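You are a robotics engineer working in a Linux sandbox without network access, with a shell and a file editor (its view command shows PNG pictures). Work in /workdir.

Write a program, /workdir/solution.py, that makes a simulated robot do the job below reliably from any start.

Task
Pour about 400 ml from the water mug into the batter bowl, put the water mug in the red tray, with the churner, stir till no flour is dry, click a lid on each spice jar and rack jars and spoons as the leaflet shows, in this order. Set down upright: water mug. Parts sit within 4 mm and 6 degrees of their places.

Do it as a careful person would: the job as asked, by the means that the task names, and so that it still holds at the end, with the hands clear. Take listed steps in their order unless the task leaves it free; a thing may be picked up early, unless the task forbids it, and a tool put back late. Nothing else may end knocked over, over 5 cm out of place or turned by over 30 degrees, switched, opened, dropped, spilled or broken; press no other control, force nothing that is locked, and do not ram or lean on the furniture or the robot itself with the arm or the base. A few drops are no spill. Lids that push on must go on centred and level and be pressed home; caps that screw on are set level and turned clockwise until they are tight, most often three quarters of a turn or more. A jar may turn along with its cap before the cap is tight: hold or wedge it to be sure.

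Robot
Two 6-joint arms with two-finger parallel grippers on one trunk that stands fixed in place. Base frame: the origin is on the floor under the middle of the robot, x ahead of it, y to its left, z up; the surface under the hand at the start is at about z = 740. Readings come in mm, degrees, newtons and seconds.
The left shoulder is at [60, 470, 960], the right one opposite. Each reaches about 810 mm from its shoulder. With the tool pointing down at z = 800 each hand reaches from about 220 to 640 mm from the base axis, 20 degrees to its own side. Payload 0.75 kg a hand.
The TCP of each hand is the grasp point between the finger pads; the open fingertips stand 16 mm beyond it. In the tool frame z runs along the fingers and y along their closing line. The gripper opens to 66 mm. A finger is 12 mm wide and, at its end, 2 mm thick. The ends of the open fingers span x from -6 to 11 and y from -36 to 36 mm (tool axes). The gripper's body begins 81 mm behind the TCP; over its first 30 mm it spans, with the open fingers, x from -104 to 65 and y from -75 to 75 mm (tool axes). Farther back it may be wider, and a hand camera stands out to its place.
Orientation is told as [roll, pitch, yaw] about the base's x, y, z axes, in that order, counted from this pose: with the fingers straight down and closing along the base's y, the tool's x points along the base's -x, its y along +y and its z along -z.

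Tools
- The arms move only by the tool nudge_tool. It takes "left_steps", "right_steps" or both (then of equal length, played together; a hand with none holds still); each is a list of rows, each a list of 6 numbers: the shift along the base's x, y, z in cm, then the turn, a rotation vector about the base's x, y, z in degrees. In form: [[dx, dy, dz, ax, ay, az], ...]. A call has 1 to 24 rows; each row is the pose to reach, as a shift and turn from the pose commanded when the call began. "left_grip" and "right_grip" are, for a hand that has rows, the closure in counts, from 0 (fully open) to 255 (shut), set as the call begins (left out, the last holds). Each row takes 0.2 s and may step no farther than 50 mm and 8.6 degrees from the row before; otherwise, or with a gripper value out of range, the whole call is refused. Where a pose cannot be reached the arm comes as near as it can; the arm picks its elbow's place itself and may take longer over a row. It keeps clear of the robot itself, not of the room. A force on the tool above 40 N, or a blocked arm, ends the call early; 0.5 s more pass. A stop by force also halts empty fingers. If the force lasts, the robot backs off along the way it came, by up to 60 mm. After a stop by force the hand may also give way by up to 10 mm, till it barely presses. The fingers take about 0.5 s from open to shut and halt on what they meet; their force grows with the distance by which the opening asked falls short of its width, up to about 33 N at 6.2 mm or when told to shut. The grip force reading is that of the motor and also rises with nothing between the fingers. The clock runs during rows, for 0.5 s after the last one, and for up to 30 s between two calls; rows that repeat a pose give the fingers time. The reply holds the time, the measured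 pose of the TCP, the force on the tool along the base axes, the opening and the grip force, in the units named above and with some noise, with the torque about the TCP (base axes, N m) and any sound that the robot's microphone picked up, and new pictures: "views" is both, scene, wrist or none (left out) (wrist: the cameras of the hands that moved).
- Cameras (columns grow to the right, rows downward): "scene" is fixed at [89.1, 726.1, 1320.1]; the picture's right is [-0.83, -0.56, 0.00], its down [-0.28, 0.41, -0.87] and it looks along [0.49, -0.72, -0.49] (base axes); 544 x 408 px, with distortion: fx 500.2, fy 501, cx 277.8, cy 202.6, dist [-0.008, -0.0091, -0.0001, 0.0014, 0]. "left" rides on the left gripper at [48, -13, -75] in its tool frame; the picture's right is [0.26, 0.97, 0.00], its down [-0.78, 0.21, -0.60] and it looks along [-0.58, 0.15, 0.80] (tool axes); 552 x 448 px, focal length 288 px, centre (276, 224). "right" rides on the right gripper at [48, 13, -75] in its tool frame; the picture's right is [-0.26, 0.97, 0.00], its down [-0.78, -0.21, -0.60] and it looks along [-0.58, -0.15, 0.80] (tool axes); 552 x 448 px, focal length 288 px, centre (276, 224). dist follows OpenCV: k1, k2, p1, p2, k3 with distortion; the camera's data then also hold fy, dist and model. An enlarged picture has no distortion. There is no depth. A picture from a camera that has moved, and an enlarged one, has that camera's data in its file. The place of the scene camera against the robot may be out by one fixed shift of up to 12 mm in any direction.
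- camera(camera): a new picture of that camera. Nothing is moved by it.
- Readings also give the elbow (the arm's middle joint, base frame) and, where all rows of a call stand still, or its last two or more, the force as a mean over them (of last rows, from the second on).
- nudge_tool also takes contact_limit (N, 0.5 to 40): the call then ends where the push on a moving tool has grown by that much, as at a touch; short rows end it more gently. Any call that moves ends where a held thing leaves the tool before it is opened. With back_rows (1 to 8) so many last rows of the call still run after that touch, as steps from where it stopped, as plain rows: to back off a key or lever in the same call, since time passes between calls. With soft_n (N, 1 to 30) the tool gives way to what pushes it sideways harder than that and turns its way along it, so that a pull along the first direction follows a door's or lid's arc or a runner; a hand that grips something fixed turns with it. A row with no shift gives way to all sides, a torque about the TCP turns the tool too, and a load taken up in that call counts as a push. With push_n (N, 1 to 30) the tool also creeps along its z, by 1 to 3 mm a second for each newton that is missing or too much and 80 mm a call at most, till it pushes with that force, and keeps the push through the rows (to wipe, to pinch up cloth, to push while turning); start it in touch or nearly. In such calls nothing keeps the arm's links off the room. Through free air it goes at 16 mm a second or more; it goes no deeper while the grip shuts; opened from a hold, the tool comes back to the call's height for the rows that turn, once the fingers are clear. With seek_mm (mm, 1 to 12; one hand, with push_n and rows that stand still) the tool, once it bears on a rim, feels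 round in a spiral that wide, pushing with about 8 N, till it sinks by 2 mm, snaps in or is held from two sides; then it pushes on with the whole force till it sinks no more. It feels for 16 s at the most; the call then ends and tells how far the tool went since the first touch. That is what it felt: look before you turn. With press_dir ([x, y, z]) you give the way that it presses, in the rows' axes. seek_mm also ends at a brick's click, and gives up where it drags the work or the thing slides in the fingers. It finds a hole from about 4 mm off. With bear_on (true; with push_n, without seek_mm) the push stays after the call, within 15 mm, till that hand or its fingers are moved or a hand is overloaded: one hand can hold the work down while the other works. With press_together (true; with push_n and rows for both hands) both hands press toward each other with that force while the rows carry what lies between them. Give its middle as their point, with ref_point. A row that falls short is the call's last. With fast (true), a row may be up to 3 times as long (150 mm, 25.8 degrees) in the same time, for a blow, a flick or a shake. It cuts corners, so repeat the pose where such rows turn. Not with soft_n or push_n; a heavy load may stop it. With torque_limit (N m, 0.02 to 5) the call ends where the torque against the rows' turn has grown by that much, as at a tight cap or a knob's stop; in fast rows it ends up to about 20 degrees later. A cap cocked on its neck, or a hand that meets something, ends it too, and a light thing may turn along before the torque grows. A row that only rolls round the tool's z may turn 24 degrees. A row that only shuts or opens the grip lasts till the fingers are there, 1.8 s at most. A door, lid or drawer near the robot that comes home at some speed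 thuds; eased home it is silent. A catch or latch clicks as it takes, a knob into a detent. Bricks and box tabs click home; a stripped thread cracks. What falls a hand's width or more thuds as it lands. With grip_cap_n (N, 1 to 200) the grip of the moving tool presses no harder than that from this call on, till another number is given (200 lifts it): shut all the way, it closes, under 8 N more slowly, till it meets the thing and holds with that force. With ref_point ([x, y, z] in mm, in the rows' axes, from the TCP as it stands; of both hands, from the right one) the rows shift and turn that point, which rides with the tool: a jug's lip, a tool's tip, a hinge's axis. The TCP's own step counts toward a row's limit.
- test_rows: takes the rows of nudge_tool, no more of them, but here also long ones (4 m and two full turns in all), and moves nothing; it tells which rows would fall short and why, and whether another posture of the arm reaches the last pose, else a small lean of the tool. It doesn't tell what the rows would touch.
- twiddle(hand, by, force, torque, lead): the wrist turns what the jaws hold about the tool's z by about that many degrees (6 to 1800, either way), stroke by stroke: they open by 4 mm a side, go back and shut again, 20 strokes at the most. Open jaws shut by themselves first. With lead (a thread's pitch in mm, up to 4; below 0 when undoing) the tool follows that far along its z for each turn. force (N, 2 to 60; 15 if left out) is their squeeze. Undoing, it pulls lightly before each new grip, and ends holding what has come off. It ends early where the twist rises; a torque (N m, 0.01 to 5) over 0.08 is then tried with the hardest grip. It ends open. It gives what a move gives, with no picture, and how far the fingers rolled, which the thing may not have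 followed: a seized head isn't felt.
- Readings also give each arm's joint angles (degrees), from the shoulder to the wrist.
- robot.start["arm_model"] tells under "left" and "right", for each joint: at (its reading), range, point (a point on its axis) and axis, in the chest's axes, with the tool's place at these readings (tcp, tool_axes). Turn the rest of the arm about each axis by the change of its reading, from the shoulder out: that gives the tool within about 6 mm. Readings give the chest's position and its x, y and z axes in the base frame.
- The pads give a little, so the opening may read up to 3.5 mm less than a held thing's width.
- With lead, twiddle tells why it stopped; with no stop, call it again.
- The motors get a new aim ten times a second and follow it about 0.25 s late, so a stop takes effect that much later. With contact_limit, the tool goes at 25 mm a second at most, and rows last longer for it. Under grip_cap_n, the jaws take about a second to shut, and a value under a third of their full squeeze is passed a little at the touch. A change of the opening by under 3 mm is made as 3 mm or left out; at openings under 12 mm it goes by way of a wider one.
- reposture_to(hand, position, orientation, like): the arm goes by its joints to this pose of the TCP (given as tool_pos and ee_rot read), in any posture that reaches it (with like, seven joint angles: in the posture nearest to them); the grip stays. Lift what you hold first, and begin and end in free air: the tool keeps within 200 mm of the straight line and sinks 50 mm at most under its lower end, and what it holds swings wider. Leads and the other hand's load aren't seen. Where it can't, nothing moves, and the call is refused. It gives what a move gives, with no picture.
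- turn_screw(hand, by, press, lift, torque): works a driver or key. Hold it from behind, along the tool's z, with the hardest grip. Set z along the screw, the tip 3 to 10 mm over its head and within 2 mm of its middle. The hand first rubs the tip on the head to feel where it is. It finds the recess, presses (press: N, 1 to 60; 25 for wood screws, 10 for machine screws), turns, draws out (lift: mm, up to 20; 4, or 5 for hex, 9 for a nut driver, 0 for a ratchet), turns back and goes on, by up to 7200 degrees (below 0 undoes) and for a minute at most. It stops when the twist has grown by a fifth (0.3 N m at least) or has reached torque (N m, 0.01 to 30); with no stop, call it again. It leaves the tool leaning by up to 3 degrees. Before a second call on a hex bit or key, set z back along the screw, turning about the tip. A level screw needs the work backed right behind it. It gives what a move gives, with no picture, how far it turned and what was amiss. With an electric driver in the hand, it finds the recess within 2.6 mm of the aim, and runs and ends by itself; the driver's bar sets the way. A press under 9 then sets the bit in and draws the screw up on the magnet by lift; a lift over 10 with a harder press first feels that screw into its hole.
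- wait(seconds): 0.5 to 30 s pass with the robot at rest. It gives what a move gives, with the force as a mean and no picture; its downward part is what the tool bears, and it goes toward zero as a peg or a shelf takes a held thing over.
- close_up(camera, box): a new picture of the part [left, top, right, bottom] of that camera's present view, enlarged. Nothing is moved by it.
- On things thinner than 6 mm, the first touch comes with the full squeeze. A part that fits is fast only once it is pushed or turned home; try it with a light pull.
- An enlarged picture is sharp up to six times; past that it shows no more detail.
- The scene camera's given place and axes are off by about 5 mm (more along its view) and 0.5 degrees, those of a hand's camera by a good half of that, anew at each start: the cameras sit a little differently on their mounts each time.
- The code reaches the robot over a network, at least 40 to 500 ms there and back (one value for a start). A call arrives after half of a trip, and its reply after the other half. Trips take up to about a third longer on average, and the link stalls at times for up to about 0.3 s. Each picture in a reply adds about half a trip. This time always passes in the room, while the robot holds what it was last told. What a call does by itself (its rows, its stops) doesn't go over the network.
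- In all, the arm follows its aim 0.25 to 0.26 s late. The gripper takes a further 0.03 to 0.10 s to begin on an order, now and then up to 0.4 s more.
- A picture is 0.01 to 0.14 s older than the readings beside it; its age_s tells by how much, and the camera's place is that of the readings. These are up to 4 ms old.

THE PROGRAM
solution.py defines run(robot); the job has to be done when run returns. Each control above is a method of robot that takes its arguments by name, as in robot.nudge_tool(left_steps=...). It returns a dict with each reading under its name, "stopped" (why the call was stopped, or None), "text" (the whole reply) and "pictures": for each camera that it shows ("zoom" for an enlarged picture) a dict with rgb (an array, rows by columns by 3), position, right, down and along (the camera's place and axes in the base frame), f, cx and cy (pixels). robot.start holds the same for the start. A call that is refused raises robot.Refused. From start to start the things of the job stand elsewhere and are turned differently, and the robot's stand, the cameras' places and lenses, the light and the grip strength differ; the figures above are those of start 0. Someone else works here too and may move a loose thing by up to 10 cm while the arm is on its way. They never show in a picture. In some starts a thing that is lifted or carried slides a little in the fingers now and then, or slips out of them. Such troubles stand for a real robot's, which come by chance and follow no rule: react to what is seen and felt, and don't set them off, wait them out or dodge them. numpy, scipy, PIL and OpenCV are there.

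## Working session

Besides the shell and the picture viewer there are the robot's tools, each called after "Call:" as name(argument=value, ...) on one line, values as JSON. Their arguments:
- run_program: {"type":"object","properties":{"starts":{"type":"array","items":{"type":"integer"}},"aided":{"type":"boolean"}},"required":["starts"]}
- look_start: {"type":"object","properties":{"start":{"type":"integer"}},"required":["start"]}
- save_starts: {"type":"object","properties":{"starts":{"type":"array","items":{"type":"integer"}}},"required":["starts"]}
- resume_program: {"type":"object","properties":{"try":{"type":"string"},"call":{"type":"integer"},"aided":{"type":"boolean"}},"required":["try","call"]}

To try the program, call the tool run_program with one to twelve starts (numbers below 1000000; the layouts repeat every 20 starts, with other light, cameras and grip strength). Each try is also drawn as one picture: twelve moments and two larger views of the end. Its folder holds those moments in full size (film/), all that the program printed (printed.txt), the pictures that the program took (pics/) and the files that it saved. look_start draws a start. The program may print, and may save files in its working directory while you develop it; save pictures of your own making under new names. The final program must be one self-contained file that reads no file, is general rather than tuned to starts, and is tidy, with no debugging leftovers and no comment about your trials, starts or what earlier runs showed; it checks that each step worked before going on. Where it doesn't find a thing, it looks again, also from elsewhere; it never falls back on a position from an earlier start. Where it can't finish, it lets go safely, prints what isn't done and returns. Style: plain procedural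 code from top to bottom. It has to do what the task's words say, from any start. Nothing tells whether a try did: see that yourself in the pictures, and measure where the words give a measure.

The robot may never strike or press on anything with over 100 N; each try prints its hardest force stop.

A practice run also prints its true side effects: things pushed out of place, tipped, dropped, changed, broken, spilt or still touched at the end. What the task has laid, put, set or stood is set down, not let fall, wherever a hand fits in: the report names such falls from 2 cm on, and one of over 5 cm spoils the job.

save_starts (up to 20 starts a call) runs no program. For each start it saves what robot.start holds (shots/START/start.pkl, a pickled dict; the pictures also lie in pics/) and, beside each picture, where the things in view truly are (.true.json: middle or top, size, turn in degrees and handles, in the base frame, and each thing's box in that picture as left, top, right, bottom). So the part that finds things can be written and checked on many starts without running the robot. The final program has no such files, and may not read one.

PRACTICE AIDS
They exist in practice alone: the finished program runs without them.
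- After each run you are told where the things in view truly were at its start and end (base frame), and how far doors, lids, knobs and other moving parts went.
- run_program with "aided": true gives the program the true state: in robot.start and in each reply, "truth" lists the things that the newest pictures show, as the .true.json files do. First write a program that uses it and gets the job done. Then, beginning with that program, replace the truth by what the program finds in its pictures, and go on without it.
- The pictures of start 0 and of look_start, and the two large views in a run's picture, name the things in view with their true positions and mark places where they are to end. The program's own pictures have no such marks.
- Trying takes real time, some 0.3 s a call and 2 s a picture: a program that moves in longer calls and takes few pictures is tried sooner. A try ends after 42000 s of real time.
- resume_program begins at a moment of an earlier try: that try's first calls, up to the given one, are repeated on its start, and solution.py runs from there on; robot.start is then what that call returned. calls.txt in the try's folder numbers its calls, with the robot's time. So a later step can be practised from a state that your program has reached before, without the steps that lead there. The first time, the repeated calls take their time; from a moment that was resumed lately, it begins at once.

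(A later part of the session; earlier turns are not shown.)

```bash
cd /workdir; cat parts/a_head.py parts/b_arm.py parts/c_view.py
```

```text
"""Pour, stir, close the spice jars and fill the rack.

Lengths are in mm and angles in degrees, in the robot's base frame.
"""
from types import SimpleNamespace as Record

import cv2
import numpy as np
from scipy.spatial.transform import Rotation

TABLE = 740.0
UP = np.array([0.0, 0.0, 1.0])

state = Record()


class Trouble(Exception):
    """A step did not work out."""


# ---------------------------------------------------------------- geometry

def rot_z(angle):
    c, s = np.cos(np.radians(angle)), np.sin(np.radians(angle))
    return np.array([[c, -s, 0], [s, c, 0], [0, 0, 1]])


def rot_y(angle):
    c, s = np.cos(np.radians(angle)), np.sin(np.radians(angle))
    return np.array([[c, 0, s], [0, 1, 0], [-s, 0, c]])


def turn(vector):
    return Rotation.from_rotvec(vector, degrees=True).as_matrix()


def turn_vector(matrix):
    return Rotation.from_matrix(matrix).as_rotvec(degrees=True)


def heading(vector):
    return np.degrees(np.arctan2(vector[1], vector[0]))


def direction(angle):
    return rot_z(angle)[:, 0]


def wrap(angle, period=360):
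    return (angle + period / 2) % period - period / 2


def length(vector):
    return np.linalg.norm(vector, axis=-1)


def unit(vector):
    return vector / np.maximum(length(vector), 1e-9)[..., None]


def at(place, height):
    """The point this high above the table over a place."""
    return np.array([place[0], place[1], TABLE + height])


def apart(a, b):
    return float(np.hypot(a[0] - b[0], a[1] - b[1]))


def slopes(function, x, step):
    """A function's value and its Jacobian by finite differences."""
    value = function(x)
    return value, np.array([(function(x + d) - value) / step for d in np.eye(len(x)) * step]).T


# -------------------------------------------------------------- kinematics

SHOULDER = {'left': np.array([60.0, 470, 960]), 'right': np.array([60.0, -470, 960])}
SIDE = {'left': -1, 'right': 1}
UPPER_ARM, ELBOW_BEND, FOREARM, HAND = 305.85, 11.227, 300.0, 199.8
JOINT_MIN = np.array([-170, -100, 19, -170, -100, -170])
JOINT_MAX = np.array([170, 67, 172, 170, 122, 170])
POINTING_DOWN = np.diag([-1.0, 1, -1])
FULL_GAP = 66.0


def tool_axes(azimuth, tilt=0, roll=0):
    """Tool axes: tilted from straight down toward the azimuth, then rolled about the fingers."""
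    return rot_z(azimuth) @ rot_y(-tilt) @ POINTING_DOWN @ rot_z(roll)


def links(hand, q):
    """Elbow, wrist and tool axes of the nominal arm."""
    waist = rot_z(SIDE[hand] * q[0])
    elbow = SHOULDER[hand] + waist @ rot_y(q[1] + ELBOW_BEND)[:, 2] * UPPER_ARM
    forearm = waist @ rot_y(q[1] + q[2])
    axes = forearm @ rot_z(SIDE[hand] * q[3]) @ rot_y(q[4]) @ rot_z(SIDE[hand] * q[5])
    return elbow, elbow + forearm[:, 2] * FOREARM, axes


def nominal_pose(hand, q):
    _, wrist, axes = links(hand, q)
    return wrist + axes[:, 2] * HAND, axes


def nominal_joints(hand, point, axes, near):
    """Elbow-up joint angles for a pose, with the wrist nearest to `near`."""
    side = SIDE[hand]
    wrist = point - axes[:, 2] * HAND - SHOULDER[hand]
    bend = np.arccos(np.clip((wrist @ wrist - UPPER_ARM ** 2 - FOREARM ** 2) / (2 * UPPER_ARM * FOREARM), -1, 1))
    lift = np.degrees(np.arctan2(np.hypot(wrist[0], wrist[1]), wrist[2])
                      - np.arctan2(FOREARM * np.sin(bend), UPPER_ARM + FOREARM * np.cos(bend)))
    bend = np.degrees(bend)
    m = (rot_z(heading(wrist)) @ rot_y(lift + bend)).T @ axes
    choices = [np.array([side * heading(wrist), lift - ELBOW_BEND, bend + ELBOW_BEND,
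                         side * heading(s * m[:, 2]), s * np.degrees(np.arccos(np.clip(m[2, 2], -1, 1))),
                         side * heading([-s * m[2, 0], s * m[2, 1]])]) for s in (1, -1)]
    return min(choices, key=lambda q: abs(q[3] - near[3]))


def tool_pose(hand, q=None, errors=None):
    """Where the tool truly is. The errors: joint offsets, shift and tilt of the arm's base."""
    arm = state.arms[hand]
    errors = arm.errors if errors is None else errors
    point, axes = nominal_pose(hand, (arm.q if q is None else q) + errors[:6])
    tilt = turn([errors[9], errors[10], 0])
    return SHOULDER[hand] + errors[6:9] + tilt @ (point - SHOULDER[hand]), tilt @ axes


def joints_for(hand, point, axes, near=np.zeros(6)):
    """The joint readings at which the tool truly has this pose."""
    errors = state.arms[hand].errors
    back = turn([errors[9], errors[10], 0]).T
    point = SHOULDER[hand] + back @ (point - SHOULDER[hand] - errors[6:9])
    return nominal_joints(hand, point, back @ axes, near) - errors[:6]


def within_limits(q):
    return bool(np.all(q > JOINT_MIN) and np.all(q < JOINT_MAX))


def azimuth_to(hand, place):
    return heading(np.asarray(place)[:2] - SHOULDER[hand][:2])


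# ------------------------------------------------------------------ motion

JOINT_PLAY = np.array([0.15, 0.8, 0.35, 0.17, 0.3, 0.17])
JOINT_STIFFNESS = np.array([2.0, 5.5, 5.5, 1.5, 1.9, 1.0])  # N m per degree
JOINT_STILL = np.array([0.03, 0.08, 0.05, 0.07, 0.07, 0.2])


def sag(hand, q):
    """How far the shoulder and elbow give under the arm's own weight."""
    elbow, wrist, axes = links(hand, q)
    e, w, t = [(p - SHOULDER[hand]) @ direction(SIDE[hand] * q[0]) / 1000
               for p in (elbow, wrist, wrist + 90 * axes[:, 2])]
    beyond_elbow = 7.8 * 0.55 * (w - e) + 7.4 * (t - e)
    return np.array([0, 0.15 * (beyond_elbow + (7.8 * 1.7 + 7.4) * e), 0.06 * beyond_elbow, 0, 0, 0])


def read_pose(reply, hand):
    axes = Rotation.from_euler('xyz', reply[hand + '_ee_rot'], degrees=True).as_matrix() @ POINTING_DOWN
    return np.array(reply[hand + '_tool_pos'], float), axes


def take_readings(reply):
    state.reply = reply
    for hand, arm in state.arms.items():
        arm.q = np.array(reply[hand + '_joint angles'], float)[[0, 1, 3, 4, 5, 6]]
        finer = nominal_joints(hand, *read_pose(reply, hand), arm.q)
        arm.q = np.where(abs(finer - arm.q) < 0.12, (finer + arm.q) / 2, arm.q)
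        arm.gap = float(reply[hand + '_finger_gap'])
        arm.force = np.array(reply.get(hand + '_mean force') or reply[hand + '_wrist_force'], float)
    return reply


def command(hand, aims, gap=None, **options):
    """Send joint aims as rows of one call."""
    arm = state.arms[hand]
    point, axes = arm.aim
    poses = [nominal_pose(hand, q) for q in aims]
    options[hand + '_steps'] = [np.r_[(p - point) / 10, turn_vector(r @ axes.T)].tolist() for p, r in poses]
    if gap is not None:
        options[hand + '_grip'] = int(round(255 * (1 - np.clip(gap / FULL_GAP, 0, 1))))
    reply = take_readings(state.robot.nudge_tool(**options))
    arm.aim = read_pose(reply, hand) if reply['stopped'] else poses[-1]
    arm.aim_q = nominal_joints(hand, *arm.aim, arm.q)
    return reply


def follow(hand, path, **options):
    """Run through joint readings, leading each joint by the lag it shows in its direction of travel."""
    arm = state.arms[hand]
    for first in range(0, len(path), 23):
        start = anchor = arm.q
        aim, sense, aims = arm.aim_q, np.zeros(6), []
        for q in path[first:first + 23]:
            moves = abs(q - anchor) > JOINT_STILL
            sense = np.where(moves, np.sign(q - anchor), sense)
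            anchor = np.where(moves, q, anchor)
            lead = np.where(sense > 0, arm.lag[1], arm.lag[0]) - sag(hand, q)
            aim = np.where(sense != 0, q + lead, aim)
            aims.append(aim)
        reply = command(hand, aims + [aim], **options)
        if reply['stopped']:
            raise Trouble('the %s arm was stopped: %s' % (hand, reply['stopped']))
        miss = np.clip(q - arm.q, -0.8, 0.8) * (sense != 0)
        weight = np.where(abs(q - start) > 1, 0.5, 0.7)
        arm.lag += weight * miss * np.array([np.where(sense < 0, 1, 0.4), np.where(sense > 0, 1, 0.4)])
        arm.lag[1] = np.maximum(arm.lag[1], arm.lag[0] + JOINT_PLAY * 0.6)
    return reply


def eased(count):
    t = np.arange(1, count + 1) / count
    return t * t * (3 - 2 * t)


def row_count(hand, path, speed):
    poses = [nominal_pose(hand, q) for q in path]
    way = sum(max(length(b[0] - a[0]) / 24, length(turn_vector(b[1] @ a[1].T)) / 4.2)
              for a, b in zip(poses, poses[1:]))
    return int(np.ceil(way / speed)) + 1


def swing(hand, goal, speed=1.0, **options):
    """Move evenly in joint space."""
    start = state.arms[hand].q
    count = row_count(hand, np.linspace(start, goal, 7), speed)
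    return follow(hand, [start + t * (goal - start) for t in eased(count)], **options)


def straight_path(hand, point, axes, shares):
    start, start_axes = tool_pose(hand)
    spin = turn_vector(axes @ start_axes.T)
    path = [state.arms[hand].q]
    for t in shares:
        path.append(joints_for(hand, start + t * (point - start), turn(t * spin) @ start_axes, path[-1]))
    return path[1:]


def slide(hand, point, axes, speed=1.0, **options):
    """Move the tool along a straight line."""
    count = row_count(hand, straight_path(hand, point, axes, np.linspace(0, 1, 4)), speed)
    return follow(hand, straight_path(hand, point, axes, eased(count)), **options)


def settle(hand, point, axes, across=1.0, height=2.0, tries=5, offset=np.zeros(3)):
    """Correct until a point of the tool, given by its offset, is where this pose puts it."""
    for _ in range(tries):
        now, now_axes = tool_pose(hand)
        miss = now + now_axes @ offset - point - axes @ offset
        if length(miss[:2]) < across and abs(miss[2]) < height:
            return
        follow(hand, [joints_for(hand, point, axes, state.arms[hand].q)])


def set_gap(hand, gap, force=200):
    """Work the fingers, the arm at rest."""
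    arm = state.arms[hand]
    command(hand, [arm.aim_q] * (4 if force == 200 else 7), gap=gap, grip_cap_n=force)
    return arm.gap


def bear(hand, force, rest, **options):
    """Push with a force at the TCP, by aiming each joint beyond the aim it had at the touch."""
    arm = state.arms[hand]
    levers = slopes(lambda q: nominal_pose(hand, q)[0], arm.q, 0.01)[1]
    goal = rest + np.degrees(levers.T @ force) / 1000 / JOINT_STIFFNESS
    return command(hand, [arm.aim_q + t * (goal - arm.aim_q) for t in (0.3, 0.6, 0.85, 1, 1, 1)], **options)


def start_arms(robot):
    state.robot = robot
    state.arms = {hand: Record(errors=np.zeros(17), lag=np.array([-JOINT_PLAY, JOINT_PLAY]), load=None)
                  for hand in SIDE}
    take_readings(robot.start)
    for hand, arm in state.arms.items():
        point, axes = read_pose(robot.start, hand)
        picture = robot.start['pictures'][hand]
        arm.mount = (axes.T @ (picture['position'] - point), axes.T @ camera_axes(picture))
        arm.aim = (point + 10 * UP, POINTING_DOWN)
        arm.aim_q = nominal_joints(hand, *arm.aim, arm.q)
        take_readings(robot.reposture_to(hand=hand, position=arm.aim[0].tolist(), orientation=[0, 0, 0]))


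def camera_axes(picture):
    u, _, v = np.linalg.svd(np.c_[picture['right'], picture['down'], picture['along']])
    return u @ v


# ---------------------------------------------------------------- pictures

# Colours as log(R/G), log(B/G) and log(G), each less the table's, then the spread in brightness.
COLOURS = {
    'turmeric': (0.47, -1.13, -0.1, 0.5), 'chilli': (1.1, -0.13, -0.93, 0.5), 'mustard': (0.35, 0.05, -1.1, 0.45),
    'salt': (0.17, 0.15, 0.28, 0.2), 'cumin': (0.37, -0.23, -0.48, 0.35), 'coriander': (0.07, -0.45, -0.27, 0.4),
    'steel': (0.19, 0.11, -0.1, 0.7), 'china': (0.19, 0.16, 0.0, 0.5), 'teak': (0.59, -0.45, -0.75, 0.7),
    'mug': (0.19, 0.10, -0.8, 0.5), 'flour': (0.22, -0.04, 0.22, 0.3), 'wood': (0.54, -0.31, -0.45, 0.6),
    'red': (1.28, -0.17, -1.1, 0.5), 'table': (0.0, 0.0, -0.1, 0.9),
}
GLINT = (0.19, 0.12, 0.3)
SPICES = ('turmeric', 'chilli', 'mustard', 'salt', 'cumin', 'coriander')
SEARCH_AREA = np.array([[180.0, -740.0], [850.0, 620.0]])
FINGER = np.array([[x, y, z] for z, half, inner, outer in ((16, 6, 0, 2), (-25, 13, 0, 18), (-62, 24, 1, 32))
                   for x in (-half, half) for y in (inner, outer)], float)


def camera_pose(view, errors=None):
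    """Place and axes of a hand camera, its mounting error included."""
    arm = state.arms[view.hand]
    errors = arm.errors if errors is None else errors
    point, axes = tool_pose(view.hand, view.q, errors)
    return point + axes @ (arm.mount[0] + errors[11:14]), axes @ arm.mount[1] @ turn(errors[14:17])


def project(view, points):
    seen = (points - view.place) @ view.axes
    return seen[..., :2] / np.maximum(seen[..., 2:], 1) * view.f + view.centre


def back_project(view, pixels, height):
    rays = np.c_[(pixels - view.centre) / view.f, np.ones(len(pixels))] @ view.axes.T
    return view.place + rays * ((TABLE + height - view.place[2]) / np.minimum(rays[:, 2], -0.05))[:, None]


def sample(image, pixels):
    grid = np.clip(pixels - 0.5, -10, 5000).astype(np.float32).reshape(len(pixels), -1, 2)
    values = cv2.remap(image, grid, None, cv2.INTER_LINEAR, borderMode=cv2.BORDER_CONSTANT)
    return values.reshape(pixels.shape[:-1] + image.shape[2:])


def hide(view, points, margin):
    """Leave the outline of these points out of a view's usable part."""
    hull = cv2.convexHull(np.clip(project(view, points), -5000, 5000).astype(np.int32))
    cv2.fillConvexPoly(view.free, hull, 0)
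    cv2.polylines(view.free, [hull], True, 0, 2 * margin)


def finger_points(gap, side):
    return (FINGER + [0, gap / 2, 0]) * [1, side, 1]


def make_view(hand, picture):
    arm = state.arms[hand]
    axes = camera_axes(picture) @ arm.mount[1].T
    view = Record(hand=hand, q=nominal_joints(hand, picture['position'] - axes @ arm.mount[0], axes, arm.q),
                  f=picture['f'], centre=np.array([picture['cx'], picture['cy']]), sightings=[])
    view.place, view.axes = camera_pose(view)
    view.rgb = cv2.GaussianBlur(picture['rgb'].astype(np.float32), (0, 0), 0.6)
    view.free = np.pad(np.ones(np.array(view.rgb.shape[:2]) - 6, np.float32), 3)
    point, axes = tool_pose(hand, view.q)
    for side in (-1, 1):
        hide(view, point + finger_points(arm.gap, side) @ axes.T, 10)
    logs = np.log(view.rgb + 4)
    view.colour = np.dstack([logs[..., 0] - logs[..., 1], logs[..., 2] - logs[..., 1], logs[..., 1]])
    spots = project(view, table_grid(8))
    seen = sample(view.colour, spots)[sample(view.free, spots) > 0.99]
    green = seen[(seen[:, 0] < -0.07) & (seen[:, 1] < -0.04) & (seen[:, 1] > -0.45) & (seen[:, 2] > 3.9)]
    if len(green) > 40:
        state.table_colour[hand] = np.median(green, axis=0)
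    view.colour -= state.table_colour[hand]
    view.colour[view.rgb.min(2) > 225] = GLINT
    return view


def table_grid(step):
    return np.stack(np.meshgrid(*[np.arange(a, b, step) for a, b in SEARCH_AREA.T], [TABLE], indexing='ij'), -1)[:, :, 0]


def likeness(colours, name):
    """How well colours match a named one, from 0 to 1."""
    a, b, brightness, spread = COLOURS[name]
    tolerance = 0.06 + 0.25 * np.hypot(a, b)
    return np.exp(-((colours[..., 0] - a) ** 2 + (colours[..., 1] - b) ** 2) / tolerance ** 2
                  - ((colours[..., 2] - brightness) / spread) ** 2 / 2).astype(np.float32)


# ------------------------------------------------------------- calibration

# Joint offsets, base shift, base tilt, camera shift and camera turn.
ERROR_SPREAD = np.array([0.7, 0.7, 0.7, 2, 2, 3, 6, 6, 6, 0.3, 0.3, 2, 2, 2, 0.3, 0.3, 0.3])


def camera_slopes(view):
    """How the camera shifts and turns (radians) with each of its arm's errors."""
    def change(errors):
        place, axes = camera_pose(view, errors)
        spin = axes @ view.axes.T
        return np.r_[place, spin[2, 1], spin[0, 2], spin[1, 0]]
    return slopes(change, state.arms[view.hand].errors, 0.01)[1]


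def round_blobs(view):
    """The free-standing jar-sized patches of a view: middle pixel, height and colour number."""
    mask = ((view.colour[..., 0] > 0.1) | (view.colour[..., 1] < -0.3)) * view.free
    mask = cv2.morphologyEx(mask.astype(np.uint8), cv2.MORPH_OPEN, np.ones((3, 3)))
    blobs = []
    for contour in cv2.findContours(mask, cv2.RETR_EXTERNAL, cv2.CHAIN_APPROX_NONE)[0]:
        pixels = contour[:, 0] + 0.5
        if cv2.contourArea(contour) < max(120, 0.85 * cv2.contourArea(cv2.convexHull(contour))) \
                or sample(view.free, pixels + 2 * unit(pixels - pixels.mean(0))).min() < 0.5:
            continue
        colour = np.median(sample(view.colour, 0.6 * pixels + 0.4 * pixels.mean(0)), axis=0)
        name = max(SPICES + ('steel',), key=lambda name: likeness(colour, name))
        pale = name in ('salt', 'steel')
        height = 14.5 if pale else 25.0
        middle, sides, _ = cv2.minAreaRect(back_project(view, pixels, height)[:, :2].astype(np.float32))
        if np.all((middle > SEARCH_AREA[0]) & (middle < SEARCH_AREA[1])) and 38 < min(sides) < 60 \
                and max(sides) < (min(sides) + 6 if pale else 105) and unit(view.place - at(middle, height))[2] > 0.55:
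            blobs.append(np.r_[project(view, at(middle, height)), height, 6 if pale else SPICES.index(name)])
    return np.array(blobs).reshape(-1, 4)


def calibrate_roughly(views):
    """Fit both arms' errors so that the blobs of all views fall on each other."""
    found = [(view, blobs) for view, blobs in ((view, round_blobs(view)) for view in views) if len(blobs)]
    if len(found) < 6:
        raise Trouble('too little was seen to calibrate the cameras')
    colour = np.concatenate([blobs[:, 3] for _, blobs in found])
    first, second = np.where(np.triu(colour[:, None] == colour, 1))
    prior = np.tile(ERROR_SPREAD, 2) ** -2
    for width in (45, 35, 28, 22, 17, 13, 10, 8, 6, 5, 4, 4):
        places, shifts = [], []
        for view, blobs in found:
            points = back_project(view, blobs[:, :2], blobs[:, 2])
            rays, twist = (points - view.place)[:, :, None], camera_slopes(view)
            moves = twist[:3] + np.cross(twist[3:], rays, axisa=0, axisb=1, axisc=1)
            shift = np.zeros((len(points), 2, 34))
            shift[:, :, error_slice(view.hand)] = (moves - rays * moves[:, 2:] / rays[:, 2:])[:, :2]
            places.append(points[:, :2])
            shifts.append(shift)
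        places, shifts = np.concatenate(places), np.concatenate(shifts)
        gaps = places[first] - places[second]
        misfit = (length(gaps) / width) ** 2
        weight = np.where(colour[first] < 6, 1 / (1 + misfit) ** 2, np.exp(-misfit)) / (2 * width + 10)
        rows = (shifts[first] - shifts[second]).reshape(-1, 34)
        weighted = rows.T * np.repeat(weight, 2)
        pull = weighted @ gaps.ravel() + prior * all_errors()
        adjust_errors(-np.linalg.solve(weighted @ rows + np.diag(prior), pull), views)


def error_slice(hand):
    return slice(0, 17) if hand == 'left' else slice(17, 34)


def all_errors():
    return np.r_[state.arms['left'].errors, state.arms['right'].errors]


def adjust_errors(step, views):
    for hand, arm in state.arms.items():
        arm.errors = arm.errors + step[error_slice(hand)]
    for view in views:
        view.place, view.axes = camera_pose(view)
```

```bash
cd /workdir; cat parts/d_things.py
```

```text
# ------------------------------------------------------------------ things
# A thing's frame has its origin under its middle. Its x runs along a handle or
# a shaft; the rack's x runs toward the spoon slots and its y toward the back.

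LID_RADIUS, LID_HEIGHT = 23.95, 14.5
JAR_RADIUS, JAR_HEIGHT = 21.0, 58.0
SPICE_RADIUS, SPICE_HEIGHT = 19.0, 42.7
CAPPED_HEIGHT = 61.0
MUG_RIM, MUG_HEIGHT, MUG_HANDLE = 42.0, 129.0, 76.5
BOWL_RIM, BOWL_HEIGHT = 92.0, 81.0
RACK_TOP = 28.0
SHAFT_HEIGHT = 15.5
HOLES = {name: np.array([-119.0 + 64 * (n % 3), 40.0 - 68 * (n // 3)]) for n, name in enumerate(SPICES)}
LABEL = np.array([26.4, 6.1, 0])
SLOTS = (np.array([75.0, 0.0]), np.array([129.0, 0.0]))
SPOON_RIM = np.array([[-59, 0, 13.5], [-56, 11, 14.3], [-46.5, 19, 14.3], [-35, 22.5, 14.3], [-24, 23, 14.2], [-12, 20, 15.5],
                      [-2, 14, 18], [10, 10.7, 22.5], [25, 8.8, 26.7], [40, 7.7, 30], [54, 6.7, 33.3], [60, 0, 34]])

# Patches that make up the look of each kind from above: weight, colour (None: the thing's own),
# height, a core box (x from, x to, half width) and the range of distances from that box.
PATCHES = {
    'rack': [(1, 'teak', 25, -155, 155, 68, 0, 1), (-1, 'teak', 25, -159, 159, 72, 6, 18)],
    'tray': [(1, 'red', 3, -30, 30, 30, 0, 20), (-1, 'red', 3, -30, 30, 30, 28, 38)],
    'bowl': [(0.6, 'flour', 14, 0, 0, 0, 0, 42), (-0.3, 'flour', 14, 0, 0, 0, 60, 75),
             (-0.8, 'table', 80, 0, 0, 0, 87, 92), (0.8, 'table', 80, 0, 0, 0, 95, 100)],
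    'mug': [(1, 'mug', 128, 0, 0, 0, 0, 37), (-1, 'mug', 128, 0, 0, 0, 46, 54),
            (-0.3, 'table', 117, 50, 74, 0, 0, 4), (0.3, 'table', 117, 60, 74, 0, 10, 14)],
    'churner': [(0.8, 'wood', 15, -80, 80, 0, 0, 6), (-0.8, 'wood', 15, -100, 100, 0, 20, 26)]
    + [patch for x in (-99, 99) for patch in ((-0.3, 'table', 15, x, x, 0, 0, 14), (0.3, 'table', 15, x, x, 0, 19, 24))],
    'jar': [(1, None, 34, 0, 0, 0, 0, 17), (-1, None, 34, 0, 0, 0, 33, 41)],
    'spoon': [(0.5, 'china', 12, -30, -25, 0, 0, 19), (0.5, 'china', 26, 12, 50, 0, 0, 5),
              (-0.5, 'china', 12, -34, -25, 0, 27, 33), (-0.5, 'china', 26, 20, 52, 0, 13, 19)],
    'lid': [(1, 'steel', LID_HEIGHT, 0, 0, 0, 0, 21), (-1, 'steel', LID_HEIGHT, 0, 0, 0, 27, 33),
            (-0.2, 'table', LID_HEIGHT, 0, 0, 0, 0, 21), (0.2, 'table', LID_HEIGHT, 0, 0, 0, 27, 33)],
}
SEARCH_TURNS = {'rack': np.arange(-120, -59, 2), 'tray': np.arange(0, 90, 6), 'mug': np.arange(0, 360, 4),
                'churner': np.arange(0, 180, 2), 'spoon': np.arange(0, 360, 5)}
# Room that each kind takes up: core box (x from, x to, y from, y to), margin round it, height.
BULK = {
    'rack': [(-159, 47, -72, 72, 0, RACK_TOP), (47, 159, -72, 72, 0, 20)],
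    'tray': [(-42, 42, -42, 42, 12, 8)], 'bowl': [(0, 0, 0, 0, BOWL_RIM, BOWL_HEIGHT)],
    'mug': [(0, 0, 0, 0, MUG_RIM, MUG_HEIGHT), (0, MUG_HANDLE, 0, 0, 6, 123)],
    'churner': [(-105, 105, 0, 0, 9, 25), (-99, -99, 0, 0, 16, 31), (92, 99, 0, 0, 16, 31)],
    'jar': [(0, 0, 0, 0, LID_RADIUS, CAPPED_HEIGHT)], 'lid': [(0, 0, 0, 0, LID_RADIUS, LID_HEIGHT)],
    'spoon': [(-36, -24, 0, 0, 23, 18), (0, 52, 0, 0, 8, 36)],
}
EDGE_NOISE = {'lid': 0.3, 'rack': 0.4, 'mug': 0.6, 'jar': 0.7, 'spoon': 0.9, 'tray': 1.2, 'churner': 1.2}
# Blur moves all edges of a thing out or in together, so that part of a misfit counts little.
BLUR_SHARE = 0.8
CELL = 2.5


def to_world(thing, points):
    return thing.origin + np.asarray(points, float) @ thing.axes.T


def to_local(thing, points):
    return (points - thing.origin) @ thing.axes


def yaw_of(thing):
    return heading(thing.axes[:, 0])


def things_of(kind):
    return [thing for thing in state.things if thing.kind == kind]


def the(name):
    return next(thing for thing in state.things if thing.name == name)


def box_distance(x, y, x0, x1, y0, y1):
    return np.hypot(x - np.clip(x, x0, x1), y - np.clip(y, y0, y1))


def side_distance(thing, points):
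    """Distance of points from a thing as seen from above."""
    local = to_local(thing, points)
    return np.min([box_distance(local[..., 0], local[..., 1], *part[:4]) - part[4] for part in BULK[thing.kind]], 0)


def plan_view(views, colour, height):
    """How much each table cell looks like a colour at this height, over all views."""
    grid = table_grid(CELL) + height * UP
    total, seen = np.zeros(grid.shape[:2]), np.zeros(grid.shape[:2])
    for view in views:
        pixels, rays = project(view, grid), view.place - grid
        weight = sample(view.free, pixels) * np.clip(2.5 * unit(rays)[..., 2] - 1, 0, 1)
        total += weight * sample(likeness(view.colour, colour), pixels)
        seen += weight
    return total / (seen + 0.1)


def search(thing, views, known, ruled_out):
    """The best match for a thing outside the known ones: score, place and yaw."""
    grid = table_grid(CELL)
    room = np.ones(grid.shape[:2], bool)
    for place in ruled_out:
        room &= length(grid - at(place, 0)) > 30
    for other in known:
        if other.kind == 'rack':
            local = to_local(other, grid)
            room &= (local[..., 1] < 72) | (abs(local[..., 0]) > 165)
        if other is not thing.base:
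            room &= side_distance(other, grid) > 8
    lift = thing.origin[2] - TABLE
    patches = PATCHES[thing.kind]
    maps = {key: plan_view(views, key[0] or thing.name, key[1] + lift) for key in {patch[1:3] for patch in patches}}
    reach = max(max(-patch[3], patch[4]) + patch[5] + patch[7] for patch in patches)
    x, y = np.mgrid[-reach // CELL:1 - -reach // CELL, -reach // CELL:1 - -reach // CELL] * CELL
    best = (-9, None, 0)
    for yaw in SEARCH_TURNS.get(thing.kind, [0]):
        u, v, _ = np.tensordot(rot_z(-yaw), [x, y, 0 * x], 1)
        kernels = dict.fromkeys(maps, 0)
        for weight, colour, height, x0, x1, half, inner, outer in patches:
            gap = box_distance(u, v, x0, x1, -half, half)
            patch = (gap >= inner) & (gap <= outer)
            kernels[colour, height] = kernels[colour, height] + weight * patch / patch.sum()
        score = room * sum(cv2.filter2D(maps[key], -1, kernels[key], borderType=cv2.BORDER_CONSTANT) for key in maps)
        cell = np.unravel_index(score.argmax(), score.shape)
        if score[cell] > best[0]:
            best = (score[cell], grid[cell] + lift * UP, yaw)
    return best


# ---------------------------------------------------------------- outlines
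# An outline is a list of pieces: colour inside, points, their tangents and outward directions.

def arc(colour, radius, height, angles, centre=(0, 0)):
    out = np.array([direction(angle) for angle in angles])
    return colour, np.r_[centre, height] + radius * out, np.cross(UP, out), out


def line(colour, start, end, out, count):
    start, end = np.array(start, float), np.array(end, float)
    points = np.linspace(start, end, count + 2)[1:-1]
    return colour, points, np.tile(unit(end - start), (count, 1)), np.tile(np.array(out, float), (count, 1))


def rod(colour, start, end, radius, eye, count):
    """Both sides of a round bar as seen from the eye."""
    start, end = np.array(start, float), np.array(end, float)
    along = unit(end - start)
    toward = eye - start - along * ((eye - start) @ along)
    sine = min(radius / length(toward), 0.9)
    outs = [sine * unit(toward) + s * np.sqrt(1 - sine ** 2) * np.cross(along, unit(toward)) for s in (1, -1)]
    return [line(colour, start + radius * out, end + radius * out, out, count) for out in outs]


def outline(thing, eye):
    """The edges of a thing that show from the eye, all in the thing's frame."""
    around = np.arange(0, 360, 12)
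    if thing.kind == 'lid':
        return [arc('steel', LID_RADIUS, LID_HEIGHT, around)]
    if thing.kind == 'jar' and thing.lid:
        return [arc('steel', LID_RADIUS, CAPPED_HEIGHT, around)]
    if thing.kind == 'jar':
        if np.hypot(eye[0], eye[1]) < 0.3 * (eye[2] - SPICE_HEIGHT):
            return [arc(thing.name, SPICE_RADIUS, SPICE_HEIGHT, around)]
        return [arc(thing.name, SPICE_RADIUS, SPICE_HEIGHT, heading(eye) + np.linspace(105, 255, 16))] \
            + rod(thing.name, (0, 0, 24), (0, 0, 38), JAR_RADIUS, eye, 4)
    if thing.kind == 'mug':
        return [arc('mug', MUG_RIM, MUG_HEIGHT, around[2:-1])] \
            + rod(None, (48, 0, 117), (66, 0, 117), 5.5, eye, 4) + rod(None, (MUG_HANDLE, 0, 55), (MUG_HANDLE, 0, 103), 5.5, eye, 4)
    if thing.kind == 'tray':
        return [line('red', rot_z(a) @ (55.5, -38, 6), rot_z(a) @ (55.5, 38, 6), direction(a), 7) for a in range(0, 360, 90)]
    if thing.kind == 'churner':
        ends = [arc('wood', 15, SHAFT_HEIGHT, turned + np.linspace(-30, 30, 4), (x, 0)) for x, turned in ((99, 0), (-99, 180))]
        return rod('wood', (-88, 0, SHAFT_HEIGHT), (80, 0, SHAFT_HEIGHT), 8.0, eye, 12) + ends
    if thing.kind == 'spoon':
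        corners = np.r_[SPOON_RIM, SPOON_RIM[-2::-1] * [1, -1, 1]]
        return [line('china', a, b, unit(np.cross(UP, b - a)), 2) for a, b in zip(corners, corners[1:])]
    if thing.kind == 'rack':
        pieces = [line('teak', (-159, 72, RACK_TOP), (47, 72, RACK_TOP), (0, 1, 0), 14)]
        for x, y in HOLES.values():
            a, b, c, d = np.array([x, y - 33, RACK_TOP]) + np.array([[-1, -1, 0], [1, -1, 0], [1, 1, 0], [-1, 1, 0]]) * LABEL
            pieces += [line('china', a, b, (0, -1, 0), 5), line('china', b, c, (1, 0, 0), 3), line('china', c, d, (0, 1, 0), 5)]
        return pieces
    return []


def trace(view, colour, points, tangents, outs, reach):
    """Look for an edge across each point of an outline: its pixel, the normal, and whether it was found."""
    pixels = project(view, points)
    normals = unit(project(view, points + 0.2 * tangents) - pixels)[:, ::-1] * [1, -1]
    normals *= np.sign(((project(view, points + 0.2 * outs) - pixels) * normals).sum(1))[:, None]
    steps = np.arange(-reach - 3, reach + 3.01, 0.5)
    across = pixels[:, None] + steps[:, None] * normals[:, None]
    rgb = sample(view.rgb, across)
    contrast = np.pad(length(rgb[:, 2:] - rgb[:, :-2]), ((0, 0), (1, 1)))
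    if colour:
        inside = likeness(sample(view.colour, across), colour)
        drop = inside[:, 2:-10] - inside[:, 10:-2]
    else:
        drop = contrast[:, 6:-6] / 25
    index = np.arange(len(points))
    peak = (drop * (1 - 0.4 * (steps[6:-6] / reach) ** 2)).argmax(1)
    found = drop[index, peak] > 0.2
    window = peak[:, None] + np.arange(3, 10)
    peak = window[index, contrast[index[:, None], window].argmax(1)]
    before, top, after = (contrast[index, peak + k] for k in (-1, 0, 1))
    offset = steps[peak] + 0.5 * np.clip(0.5 * (before - after) / np.minimum(before - 2 * top + after, -1e-6), -1, 1)
    edges = pixels + offset[:, None] * normals
    return edges, normals, found & (sample(view.free, edges) > 0.99)


def edge_misfit(view, points, edges, normals):
    """Pixels from projected points to their edges, and how that changes as each point moves."""
    seen = (points - view.place) @ view.axes
    slope = np.c_[normals, -(normals * seen[:, :2]).sum(1) / seen[:, 2]] * view.f / seen[:, 2:]
    return ((project(view, points) - edges) * normals).sum(1), slope @ view.axes.T


def sight(view, thing, spread, reaches=(8, 4, 2.5)):
    """Fit a thing's outline to one view. It may shift (mm) and turn along and about its axes by about `spread`."""
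    fit = Record(origin=thing.origin, axes=thing.axes, thing=thing)
    change = np.zeros(6)
    prior = np.maximum(np.array(spread, float), 1e-3) ** -2
    for reach in reaches:
        pieces = outline(thing, to_local(fit, view.place))
        if not pieces:
            return None
        local = np.concatenate([piece[1] for piece in pieces])
        points = to_world(fit, local)
        shown = (sample(view.free, project(view, points)) > 0.99) & ((points - view.place) @ view.axes[:, 2] > 30)
        if shown.sum() < 10:
            return None
        traced = [trace(view, colour, to_world(fit, p), t @ fit.axes.T, o @ fit.axes.T, reach if colour else min(reach, 3))
                  for colour, p, t, o in pieces]
        edges, normals, found = (np.concatenate(part) for part in zip(*traced))
        found &= shown
        for _ in range(3):
            misfit, slope = edge_misfit(view, to_world(fit, local), edges, normals)
            slope = slope @ fit.axes
            rows = np.c_[slope, np.radians(np.cross(local, slope))]
            weighted = rows.T * found / (1 + (3 * misfit / reach) ** 2)
            change = change - np.linalg.solve(weighted @ rows + np.diag(prior), weighted @ misfit + prior * change)
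            fit.origin, fit.axes = to_world(thing, change[:3]), thing.axes @ turn(change[3:])
    good = found & (abs(misfit) < 0.6 + 2 * EDGE_NOISE[thing.kind])
    fit.local, fit.edges, fit.normals = local[good], edges[good], normals[good]
    fit.shown, fit.match = shown.mean(), good.sum() / shown.sum()
    return fit


def convincing(fit):
    return fit is not None and fit.match > 0.6 and fit.shown * fit.match > (0.15 if fit.thing.kind == 'rack' else 0.45)


def loosen(thing, shift, yaw):
    """Forget where a thing is to within this much."""
    index = 34 + 3 * thing.number + np.arange(3)
    state.spread[index, index] += np.array([shift, shift, yaw]) ** 2


def absorb(views):
    """Refine the arms' errors and the things' places by the sightings in these views."""
    prior = np.linalg.inv(state.spread)
    moved = np.zeros(len(prior))
    jitter = np.diag(np.array([0.4] * 3 + [np.radians(0.08)] * 3) ** -2)
    for width in (8, 4, 2, 1.2):
        information, pull = prior.copy(), prior @ moved
        for view in views:
            rows, misfits, weights = [], [], []
            for fit in view.sightings:
                points = to_world(fit.thing, fit.local)
                misfit, slope = edge_misfit(view, points, fit.edges, fit.normals)
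                row = np.zeros((len(points), 6 + len(prior)))
                row[:, :6] = -np.c_[slope, np.cross(points - view.place, slope)]
                row[:, 40 + 3 * fit.thing.number:][:, :3] = \
                    np.c_[slope[:, :2], np.radians(np.cross(points - fit.thing.origin, slope)[:, 2])]
                noise = EDGE_NOISE[fit.thing.kind]
                misfit -= BLUR_SHARE * misfit.mean()
                rows.append(row - BLUR_SHARE * row.mean(0))
                misfits.append(misfit)
                weights.append(0.3 / noise ** 2 / (1 + (misfit / (width * 2 * noise)) ** 2))
            if not rows:
                continue
            rows = np.concatenate(rows)
            rows[:, 6:][:, error_slice(view.hand)] = rows[:, :6] @ camera_slopes(view)
            weighted = rows.T * np.concatenate(weights)
            square, push = weighted @ rows, weighted @ np.concatenate(misfits)
            share = square[6:, :6] @ np.linalg.inv(square[:6, :6] + jitter)
            information += square[6:, 6:] - share @ square[:6, 6:]
            pull += push[6:] - share @ push[:6]
        step = -np.linalg.solve(information, pull)
        moved += step
        adjust_errors(step, views)
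        for thing, (x, y, yaw) in zip(state.things, step[34:].reshape(-1, 3)):
            thing.origin, thing.axes = thing.origin + [x, y, 0], rot_z(yaw) @ thing.axes
    state.spread = np.linalg.inv(information)


def list_things():
    names = [(kind, kind) for kind in ('rack', 'tray', 'bowl', 'mug', 'churner')] + [('jar', name) for name in SPICES] \
        + [('spoon', 'spoon %d' % n) for n in (1, 2)] + [('lid', 'lid %d' % n) for n in range(1, 7)]
    state.things = [Record(number=number, kind=kind, name=name, origin=at((0, 0), 0), axes=np.eye(3),
                           known=False, lid=None, base=None) for number, (kind, name) in enumerate(names)]


def sightings_of(thing, views, shift):
    fits = [sight(view, thing, (shift, shift, shift / 2, 0, 0, shift / 2)) for view in views
            if unit(view.place - thing.origin)[2] > 0.5]
    return [fit for fit in fits if convincing(fit)]


def head_first(churner, views):
    """The churner's axes with x toward its head, the end that is fluted."""
    roughness = {}
    for end in (1, -1):
        patch = to_world(churner, [[(end * x, y, 26) for y in np.linspace(-9, 9, 19)] for x in (96, 100, 104)])
        looks = [sample(view.colour, project(view, patch))[..., 2].mean(0) for view in views
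                 if sample(view.free, project(view, patch)).min() > 0.99 and unit(view.place - patch[1, 9])[2] > 0.7]
        roughness[end] = np.mean([abs(np.diff(look[::2], 2)).mean() for look in looks] or [np.nan])
    return churner.axes @ rot_z(180 if roughness[-1] > roughness[1] else 0)


def place_things(views):
    """Search the views for all things whose place is unknown."""
    for thing in state.things:
        ruled_out = []
        while not thing.known and len(ruled_out) < 3:
            score, place, yaw = search(thing, views, [other for other in state.things if other.known], ruled_out)
            thing.score = score
            if score < 0.22:
                break
            trial = Record(**{**vars(thing), 'origin': place, 'axes': rot_z(yaw)})
            if thing.kind == 'bowl' or sightings_of(trial, views, 8):
                thing.origin, thing.known = trial.origin, True
                thing.axes = head_first(trial, views) if thing.kind == 'churner' else trial.axes
            ruled_out.append(place)


def calibrate(views):
    """Find all things in the survey and fit the arms' errors and the places to it."""
    calibrate_roughly(views)
    for _ in range(2):
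        list_things()
        place_things(views)
        for shift in (8, 2):
            state.spread = np.diag(np.r_[np.tile(ERROR_SPREAD, 2), np.full(3 * len(state.things), 20)] ** 2)
            for view in views:
                view.sightings = [fit for thing in state.things if thing.known for fit in sightings_of(thing, [view], shift)]
            absorb(views)
```

```bash
cd /workdir; cat parts/e_plan.py parts/f_hands.py parts/dbg.py
```

```text
# ---------------------------------------------------------------- planning

# Boxes round the rail, the bracket, the camera and the wrist: x from, x to, half width, z from, z to.
HAND_BOXES = ((-36, 36, 75, -111, -81), (-104, -36, 32, -125, -81), (38, 65, 26, -88, -62), (-40, 40, 42, -215, -111))
HAND_POINTS = np.array([(x, y, z) for x0, x1, half, z0, z1 in HAND_BOXES
                        for x in np.linspace(x0, x1, 4) for y in np.linspace(-half, half, 2 + half // 12)
                        for z in np.linspace(z0, z1, 2 + (z1 - z0) // 40)])
FINGER_POINTS = np.array([FINGER[k:k + 4] + t * (FINGER[k + 4:k + 8] - FINGER[k:k + 4])
                          for k in (0, 4) for t in np.linspace(0, 1, 6)]).reshape(-1, 3)
STAND_FRONT = 190.0


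def bulk_points(thing):
    """Points on the foot and the top of a thing, in its frame."""
    return np.array([np.r_[x, y, z] + margin * direction(angle) for x0, x1, y0, y1, margin, top in BULK[thing.kind]
                     for x in np.linspace(x0, x1, 1 + int((x1 - x0) / 30 + 0.9)) for y in {y0, y1}
                     for z in (0, top) for angle in range(0, 360, 45)])


def moving_points(hand, q, gap=None):
    """Points on the hand, the forearm and the load."""
    arm = state.arms[hand]
    point, axes = tool_pose(hand, q)
    opening = [0, (arm.gap if gap is None else gap) / 2, 0]
    local = [HAND_POINTS] + [(FINGER_POINTS + opening) * [1, side, 1] for side in (-1, 1)]
    if arm.load:
        local.append(to_world(arm.grasp, arm.load_points))
    elbow, wrist, _ = links(hand, q)
    return np.r_[point + np.concatenate(local) @ axes.T, np.linspace(elbow, wrist, 8) - 45 * UP]


def clearance(points, ignore=()):
    """The least distance of these points from the things on the table and the leaflet."""
    least = 999.0
    for thing in state.things:
        if not thing.known or any(thing is other for other in ignore):
            continue
        x, y, z = to_local(thing, points).T
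        for x0, x1, y0, y1, margin, top in BULK[thing.kind]:
            across, above = box_distance(x, y, x0, x1, y0, y1) - margin, z - top
            least = min(least, np.where((across > 0) & (above > 0), np.hypot(across, above), np.maximum(across, above)).min())
    if the('rack').known:
        x, y, z = to_local(state.leaflet, points).T
        least = min(least, np.max([(85 + 0.42 * z - y) * 0.92, abs(x + 15) - 245, z - 275], axis=0).min())
    return least


def path_clearance(hand, path, ignore=()):
    """The least distance from anything, the table and the robot's stand included."""
    points = np.concatenate([moving_points(hand, q) for q in path])
    stand = np.maximum(points[:, 0] - STAND_FRONT + 30, points[:, 2] - TABLE - 130).min()
    return min(clearance(points[points[:, 2] < TABLE + 330], ignore) if points[:, 2].min() < TABLE + 330 else 999,
               points[:, 2].min() - TABLE, stand)


def raised(hand, q, height):
    """The same hand pose lifted to a height, and drawn in as far as that takes."""
    point, axes = tool_pose(hand, q)
    point = at(point, max(height, point[2] - TABLE))
    for back in range(0, 200, 15):
        lifted = joints_for(hand, point - back * direction(azimuth_to(hand, point)), axes, q)
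        if within_limits(lifted):
            return lifted
    return q


def travel(hand, goal, speed=1.0):
    """Go to a joint pose by the lowest way that keeps clear."""
    arm = state.arms[hand]
    other = 'left' if hand == 'right' else 'right'
    if SIDE[other] * tool_pose(other)[0][1] > -380:
        park(other)
    need = min(22, path_clearance(hand, [arm.q]) - 2, path_clearance(hand, [goal]) - 2)
    for height in (0, 110, 150, 200, 260, 330):
        corners = [arm.q, raised(hand, arm.q, height), raised(hand, goal, height), goal]
        if path_clearance(hand, np.concatenate([np.linspace(a, b, 14) for a, b in zip(corners, corners[1:])])) > need:
            break
    for corner in corners[1:]:
        if abs(corner - arm.q).max() > 0.7:
            swing(hand, corner, speed)


def park(hand):
    home = joints_for(hand, SHOULDER[hand] + [280, -SIDE[hand] * 30, 90], tool_axes(0))
    other = 'left' if hand == 'right' else 'right'
    swing(hand, raised(hand, state.arms[hand].q, 260))
    swing(hand, home)


def stances(hand, place, tilt):
    """Tool axes with a level closing line for working at a place, each with how awkward it is."""
    azimuth = azimuth_to(hand, place)
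    if tilt == 0:
        return [(tool_axes(azimuth, 0, roll), abs(roll) / 45) for roll in range(-150, 151, 15)]
    return [(tool_axes(azimuth + swerve, tilt), abs(swerve) / 15) for swerve in range(-60, 61, 10)]


def way_clearance(hand, poses, gap, ignore):
    """Clearance of the hand along straight lines through poses; None if the arm cannot follow them."""
    path = [joints_for(hand, a + t * (b - a), axes) for (a, axes), (b, _) in zip(poses, poses[1:]) for t in (0, 0.2, 0.5, 1)]
    if not all(within_limits(q) and abs(q[3]) < 80 and (abs(q[4]) > 8 or abs(q[3]) < 3) for q in path):
        return None
    points = np.concatenate([moving_points(hand, q, gap) for q in path])
    return clearance(points, ignore)


# ----------------------------------------------------------------- looking

SURVEY = {  # reach, azimuth, height, tilt, roll
    'right': [(350, 25, 310, 20, 90), (330, 35, 230, -25, 60), (380, 20, 270, -25, 30), (410, 40, 230, -15, 15),
              (400, 35, 340, 5, 0), (330, 5, 320, -25, 0), (440, -5, 260, -5, -15), (270, 45, 250, 30, -45),
              (390, 45, 340, 10, -105), (480, 25, 250, 35, -135)],
    'left': [(510, -55, 360, 10, -150), (450, -50, 240, 10, -135), (370, -35, 260, 30, -135), (490, -65, 270, 35, -105),
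             (420, -50, 300, -15, -30), (460, -15, 330, 25, 0), (270, -15, 300, 10, 30), (430, -35, 250, -25, 60),
             (450, -15, 240, 40, 105), (500, 0, 300, 30, 150)],
}


def take_view(hand):
    """A picture from a hand at rest, less what its load hides."""
    arm = state.arms[hand]
    reply = command(hand, [arm.aim_q], views='wrist')
    view = make_view(hand, reply['pictures'][hand])
    view.load_free = view.free.copy()
    if arm.load:
        point, axes = tool_pose(hand, view.q)
        hide(view, point + to_world(arm.grasp, arm.load_points) @ axes.T, 8)
    return view


def survey_pose(hand, reach, azimuth, height, tilt, roll):
    return joints_for(hand, at(SHOULDER[hand] + reach * direction(azimuth), height), tool_axes(azimuth, tilt, roll))


def survey():
    state.table_colour, state.things = {}, []
    views = []
    park('left')
    for hand, poses in SURVEY.items():
        for pose in poses:
            swing(hand, survey_pose(hand, *pose))
            views.append(take_view(hand))
        park(hand)
    calibrate(views)
    state.leaflet = Record(origin=the('rack').origin, axes=the('rack').axes)
    return views


def look(hand, target):
    """Measure a thing anew from where the hand is. True if it is about where it was thought to be."""
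    view = take_view(hand)
    fit = sight(view, target, (8, 8, 1, 0, 0, 5), (20, 10, 5, 3))
    if not convincing(fit):
        return False
    jump = apart(fit.origin, target.origin)
    target.origin, target.axes = at(fit.origin, target.origin[2] - TABLE), fit.axes
    loosen(target, max(0.7, jump), 0.3 if jump < 2 else 3)
    view.sightings = [fit]
    for thing in state.things:
        if thing.known and thing is not target:
            view.sightings += [fit for fit in sightings_of(thing, [view], 3) if apart(fit.origin, thing.origin) < 2.5]
    absorb([view])
    return True


def held_pose(hand):
    point, axes = tool_pose(hand)
    grasp = state.arms[hand].grasp
    return point + axes @ grasp.origin, axes @ grasp.axes


def note_grasp(hand, origin, axes):
    """Keep a pose as the load's, in the tool's frame."""
    point, tool = tool_pose(hand)
    state.arms[hand].grasp = Record(origin=(origin - point) @ tool, axes=tool.T @ axes)


def take_up(hand, thing):
    arm = state.arms[hand]
    arm.load, arm.load_points, thing.known = thing, bulk_points(thing), False
    note_grasp(hand, thing.origin, thing.axes)


def sight_load(hand, spread):
    """Fit the load's outline to a new picture."""
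    view = take_view(hand)
    view.free = view.load_free
    origin, axes = held_pose(hand)
    return sight(view, Record(**{**vars(state.arms[hand].load), 'origin': origin, 'axes': axes}), spread, (20, 10, 5, 3))


# ---------------------------------------------------------------- handling

HOVER = 85.0
ROUND_GAP = 60.0


def round_grip(thing, tilt):
    """The point on a lid's axis that the pads take hold of, and how far beyond the TCP it lies."""
    top = LID_HEIGHT if thing.kind == 'lid' else CAPPED_HEIGHT
    depth = 8.0 if thing.kind == 'lid' else 6.0
    below = (16 - depth) * np.cos(np.radians(tilt)) + 6 * np.sin(np.radians(tilt))
    return (max(below + 2.5, 9) if thing.kind == 'lid' else top - 7), depth


def best_stance(hand, thing, origin, tilt, lift, gap, ignore):
    """The best tool pose for a round thing with its foot at `origin`: cost, TCP and axes."""
    height, depth = round_grip(thing, tilt)
    best = (np.inf, None, None)
    for axes, cost in sorted(stances(hand, origin, tilt), key=lambda stance: stance[1]):
        if cost >= best[0]:
            break
        point = origin + height * UP - depth * axes[:, 2]
        way = [(point - HOVER * axes[:, 2], axes), (point, axes), (point + lift * UP, axes)]
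        room = way_clearance(hand, way, gap, ignore)
        if room is not None and room > 1.5:
            cost += max(0, 12 - room) ** 2 / 12
            if cost < best[0]:
                best = (cost, point, axes)
    return best


def pick_round(hand, thing, tilt):
    cost, point, axes = best_stance(hand, thing, thing.origin, tilt, 40, ROUND_GAP, [thing])
    offset = point - thing.origin
    set_gap(hand, ROUND_GAP)
    travel(hand, joints_for(hand, point - HOVER * axes[:, 2], axes))
    for back in (30, 0):
        was = thing.origin
        D('look', thing.name, look(hand, thing), thing.origin - was)
        slide(hand, thing.origin + offset - back * axes[:, 2], axes)
    settle(hand, thing.origin + offset, axes, 1.0, 1.2)
    D('at', tool_pose(hand)[0] - thing.origin - offset, 'F', state.arms[hand].force)
    D('gap', set_gap(hand, 0), state.reply[hand + '_gripper_force'], tool_pose(hand)[0] - thing.origin - offset)
    take_up(hand, thing)
    slide(hand, tool_pose(hand)[0] + 30 * UP, axes)
    fit = sight_load(hand, (4, 4, 0.5, 0, 0, 0))
    D('in hand', fit.match, fit.shown, (fit.origin - held_pose(hand)[0]) @ axes, state.arms[hand].gap)
    note_grasp(hand, fit.origin, fit.axes)


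def carry_pose(hand, origin, axes):
    """The tool pose with these axes that brings the load's origin to a place."""
    return origin - axes @ state.arms[hand].grasp.origin, axes


def let_go(hand, gap):
    arm = state.arms[hand]
    arm.load.origin, arm.load.axes = held_pose(hand)
    arm.load = None
    set_gap(hand, gap)


# ---- development harness
import pickle, time, traceback, os, sys
np.set_printoptions(precision=2, suppress=True, linewidth=200)
LOG = []
DBG = open('dbg.txt', 'w', buffering=1) if os.getcwd().startswith('/workdir/runs') else sys.stdout
def D(*a): print('[%d]' % state.robot.n, *['%.2f' % x if isinstance(x, float) else x for x in a], file=DBG)
class Proxy:
    def __init__(s, r, n=0): s._r = r; s.start = r.start; s.Refused = r.Refused; s.n = n; s.truth = {}
    def __getattr__(s, name):
        f = getattr(s._r, name)
        def g(**k):
            r = f(**k); s.n += 1
            d = dict(r)
            if d.get('pictures'):
                d['pictures'] = {c: dict(p, rgb=cv2.imencode('.png', np.ascontiguousarray(p['rgb']))[1]) for c, p in d['pictures'].items()}
            extra = [l for l in r['text'].split('\n') if not l.startswith(('t:', 'left_', 'right_', 'chest', 'picture', 'truth', 'left joints', 'right joints')) and l.strip()]
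            if extra and name != 'camera' and name != 'close_up': D('TEXT', ' / '.join(extra)[:300])
            LOG.append((name, k, d)); return r
        return g
def dump(): pickle.dump((dict(state.robot.start), LOG), open('log.pkl', 'wb'))
def checkpoint(tag):
    d = {k: v for k, v in vars(state).items() if k not in ('robot', 'reply')}
    pickle.dump((state.robot.n, d), open('ck_%s.pkl' % tag, 'wb')); D('checkpoint', tag)
def restore(robot, path):
    n, d = pickle.load(open('/workdir/runs/' + path + '.pkl', 'rb')); vars(state).update(d); state.robot = Proxy(robot, n); state.reply = robot.start
def snap(name, cam='scene', point=None, size=120):
    if point is None: p = state.robot.camera(camera=cam)['pictures'][cam]
    else:
        p = state.robot.camera(camera=cam)['pictures'][cam]; d = (point - p['position']) @ camera_axes(p); u = d[:2] / d[2] * p['f'] + [p['cx'], p['cy']]
        H, W = p['rgb'].shape[:2]; w = size / d[2] * p['f']; x, y = np.clip(u[0], w, W - w), np.clip(u[1], .75 * w, H - .75 * w)
        p = state.robot.close_up(camera=cam, box=[int(x - w), int(y - .75 * w), int(x + w), int(y + .75 * w)])['pictures']['zoom']
    cv2.imwrite(name + '.png', p['rgb'][..., ::-1])
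def truth(word, cam='scene'):
    r = state.robot.camera(camera=cam); return ['%s %s y%s t%s z%s' % (t['name'][:8], [int(x) for x in t.get('centre', [])], t['yaw'], t.get('tilt'), t.get('foot_top_z')) for t in r.get('truth', []) if word in t['name']]
def guarded(f):
    def run(robot):
        try: f(robot)
        except Exception: D(traceback.format_exc()[-900:])
        dump()
    return run
```

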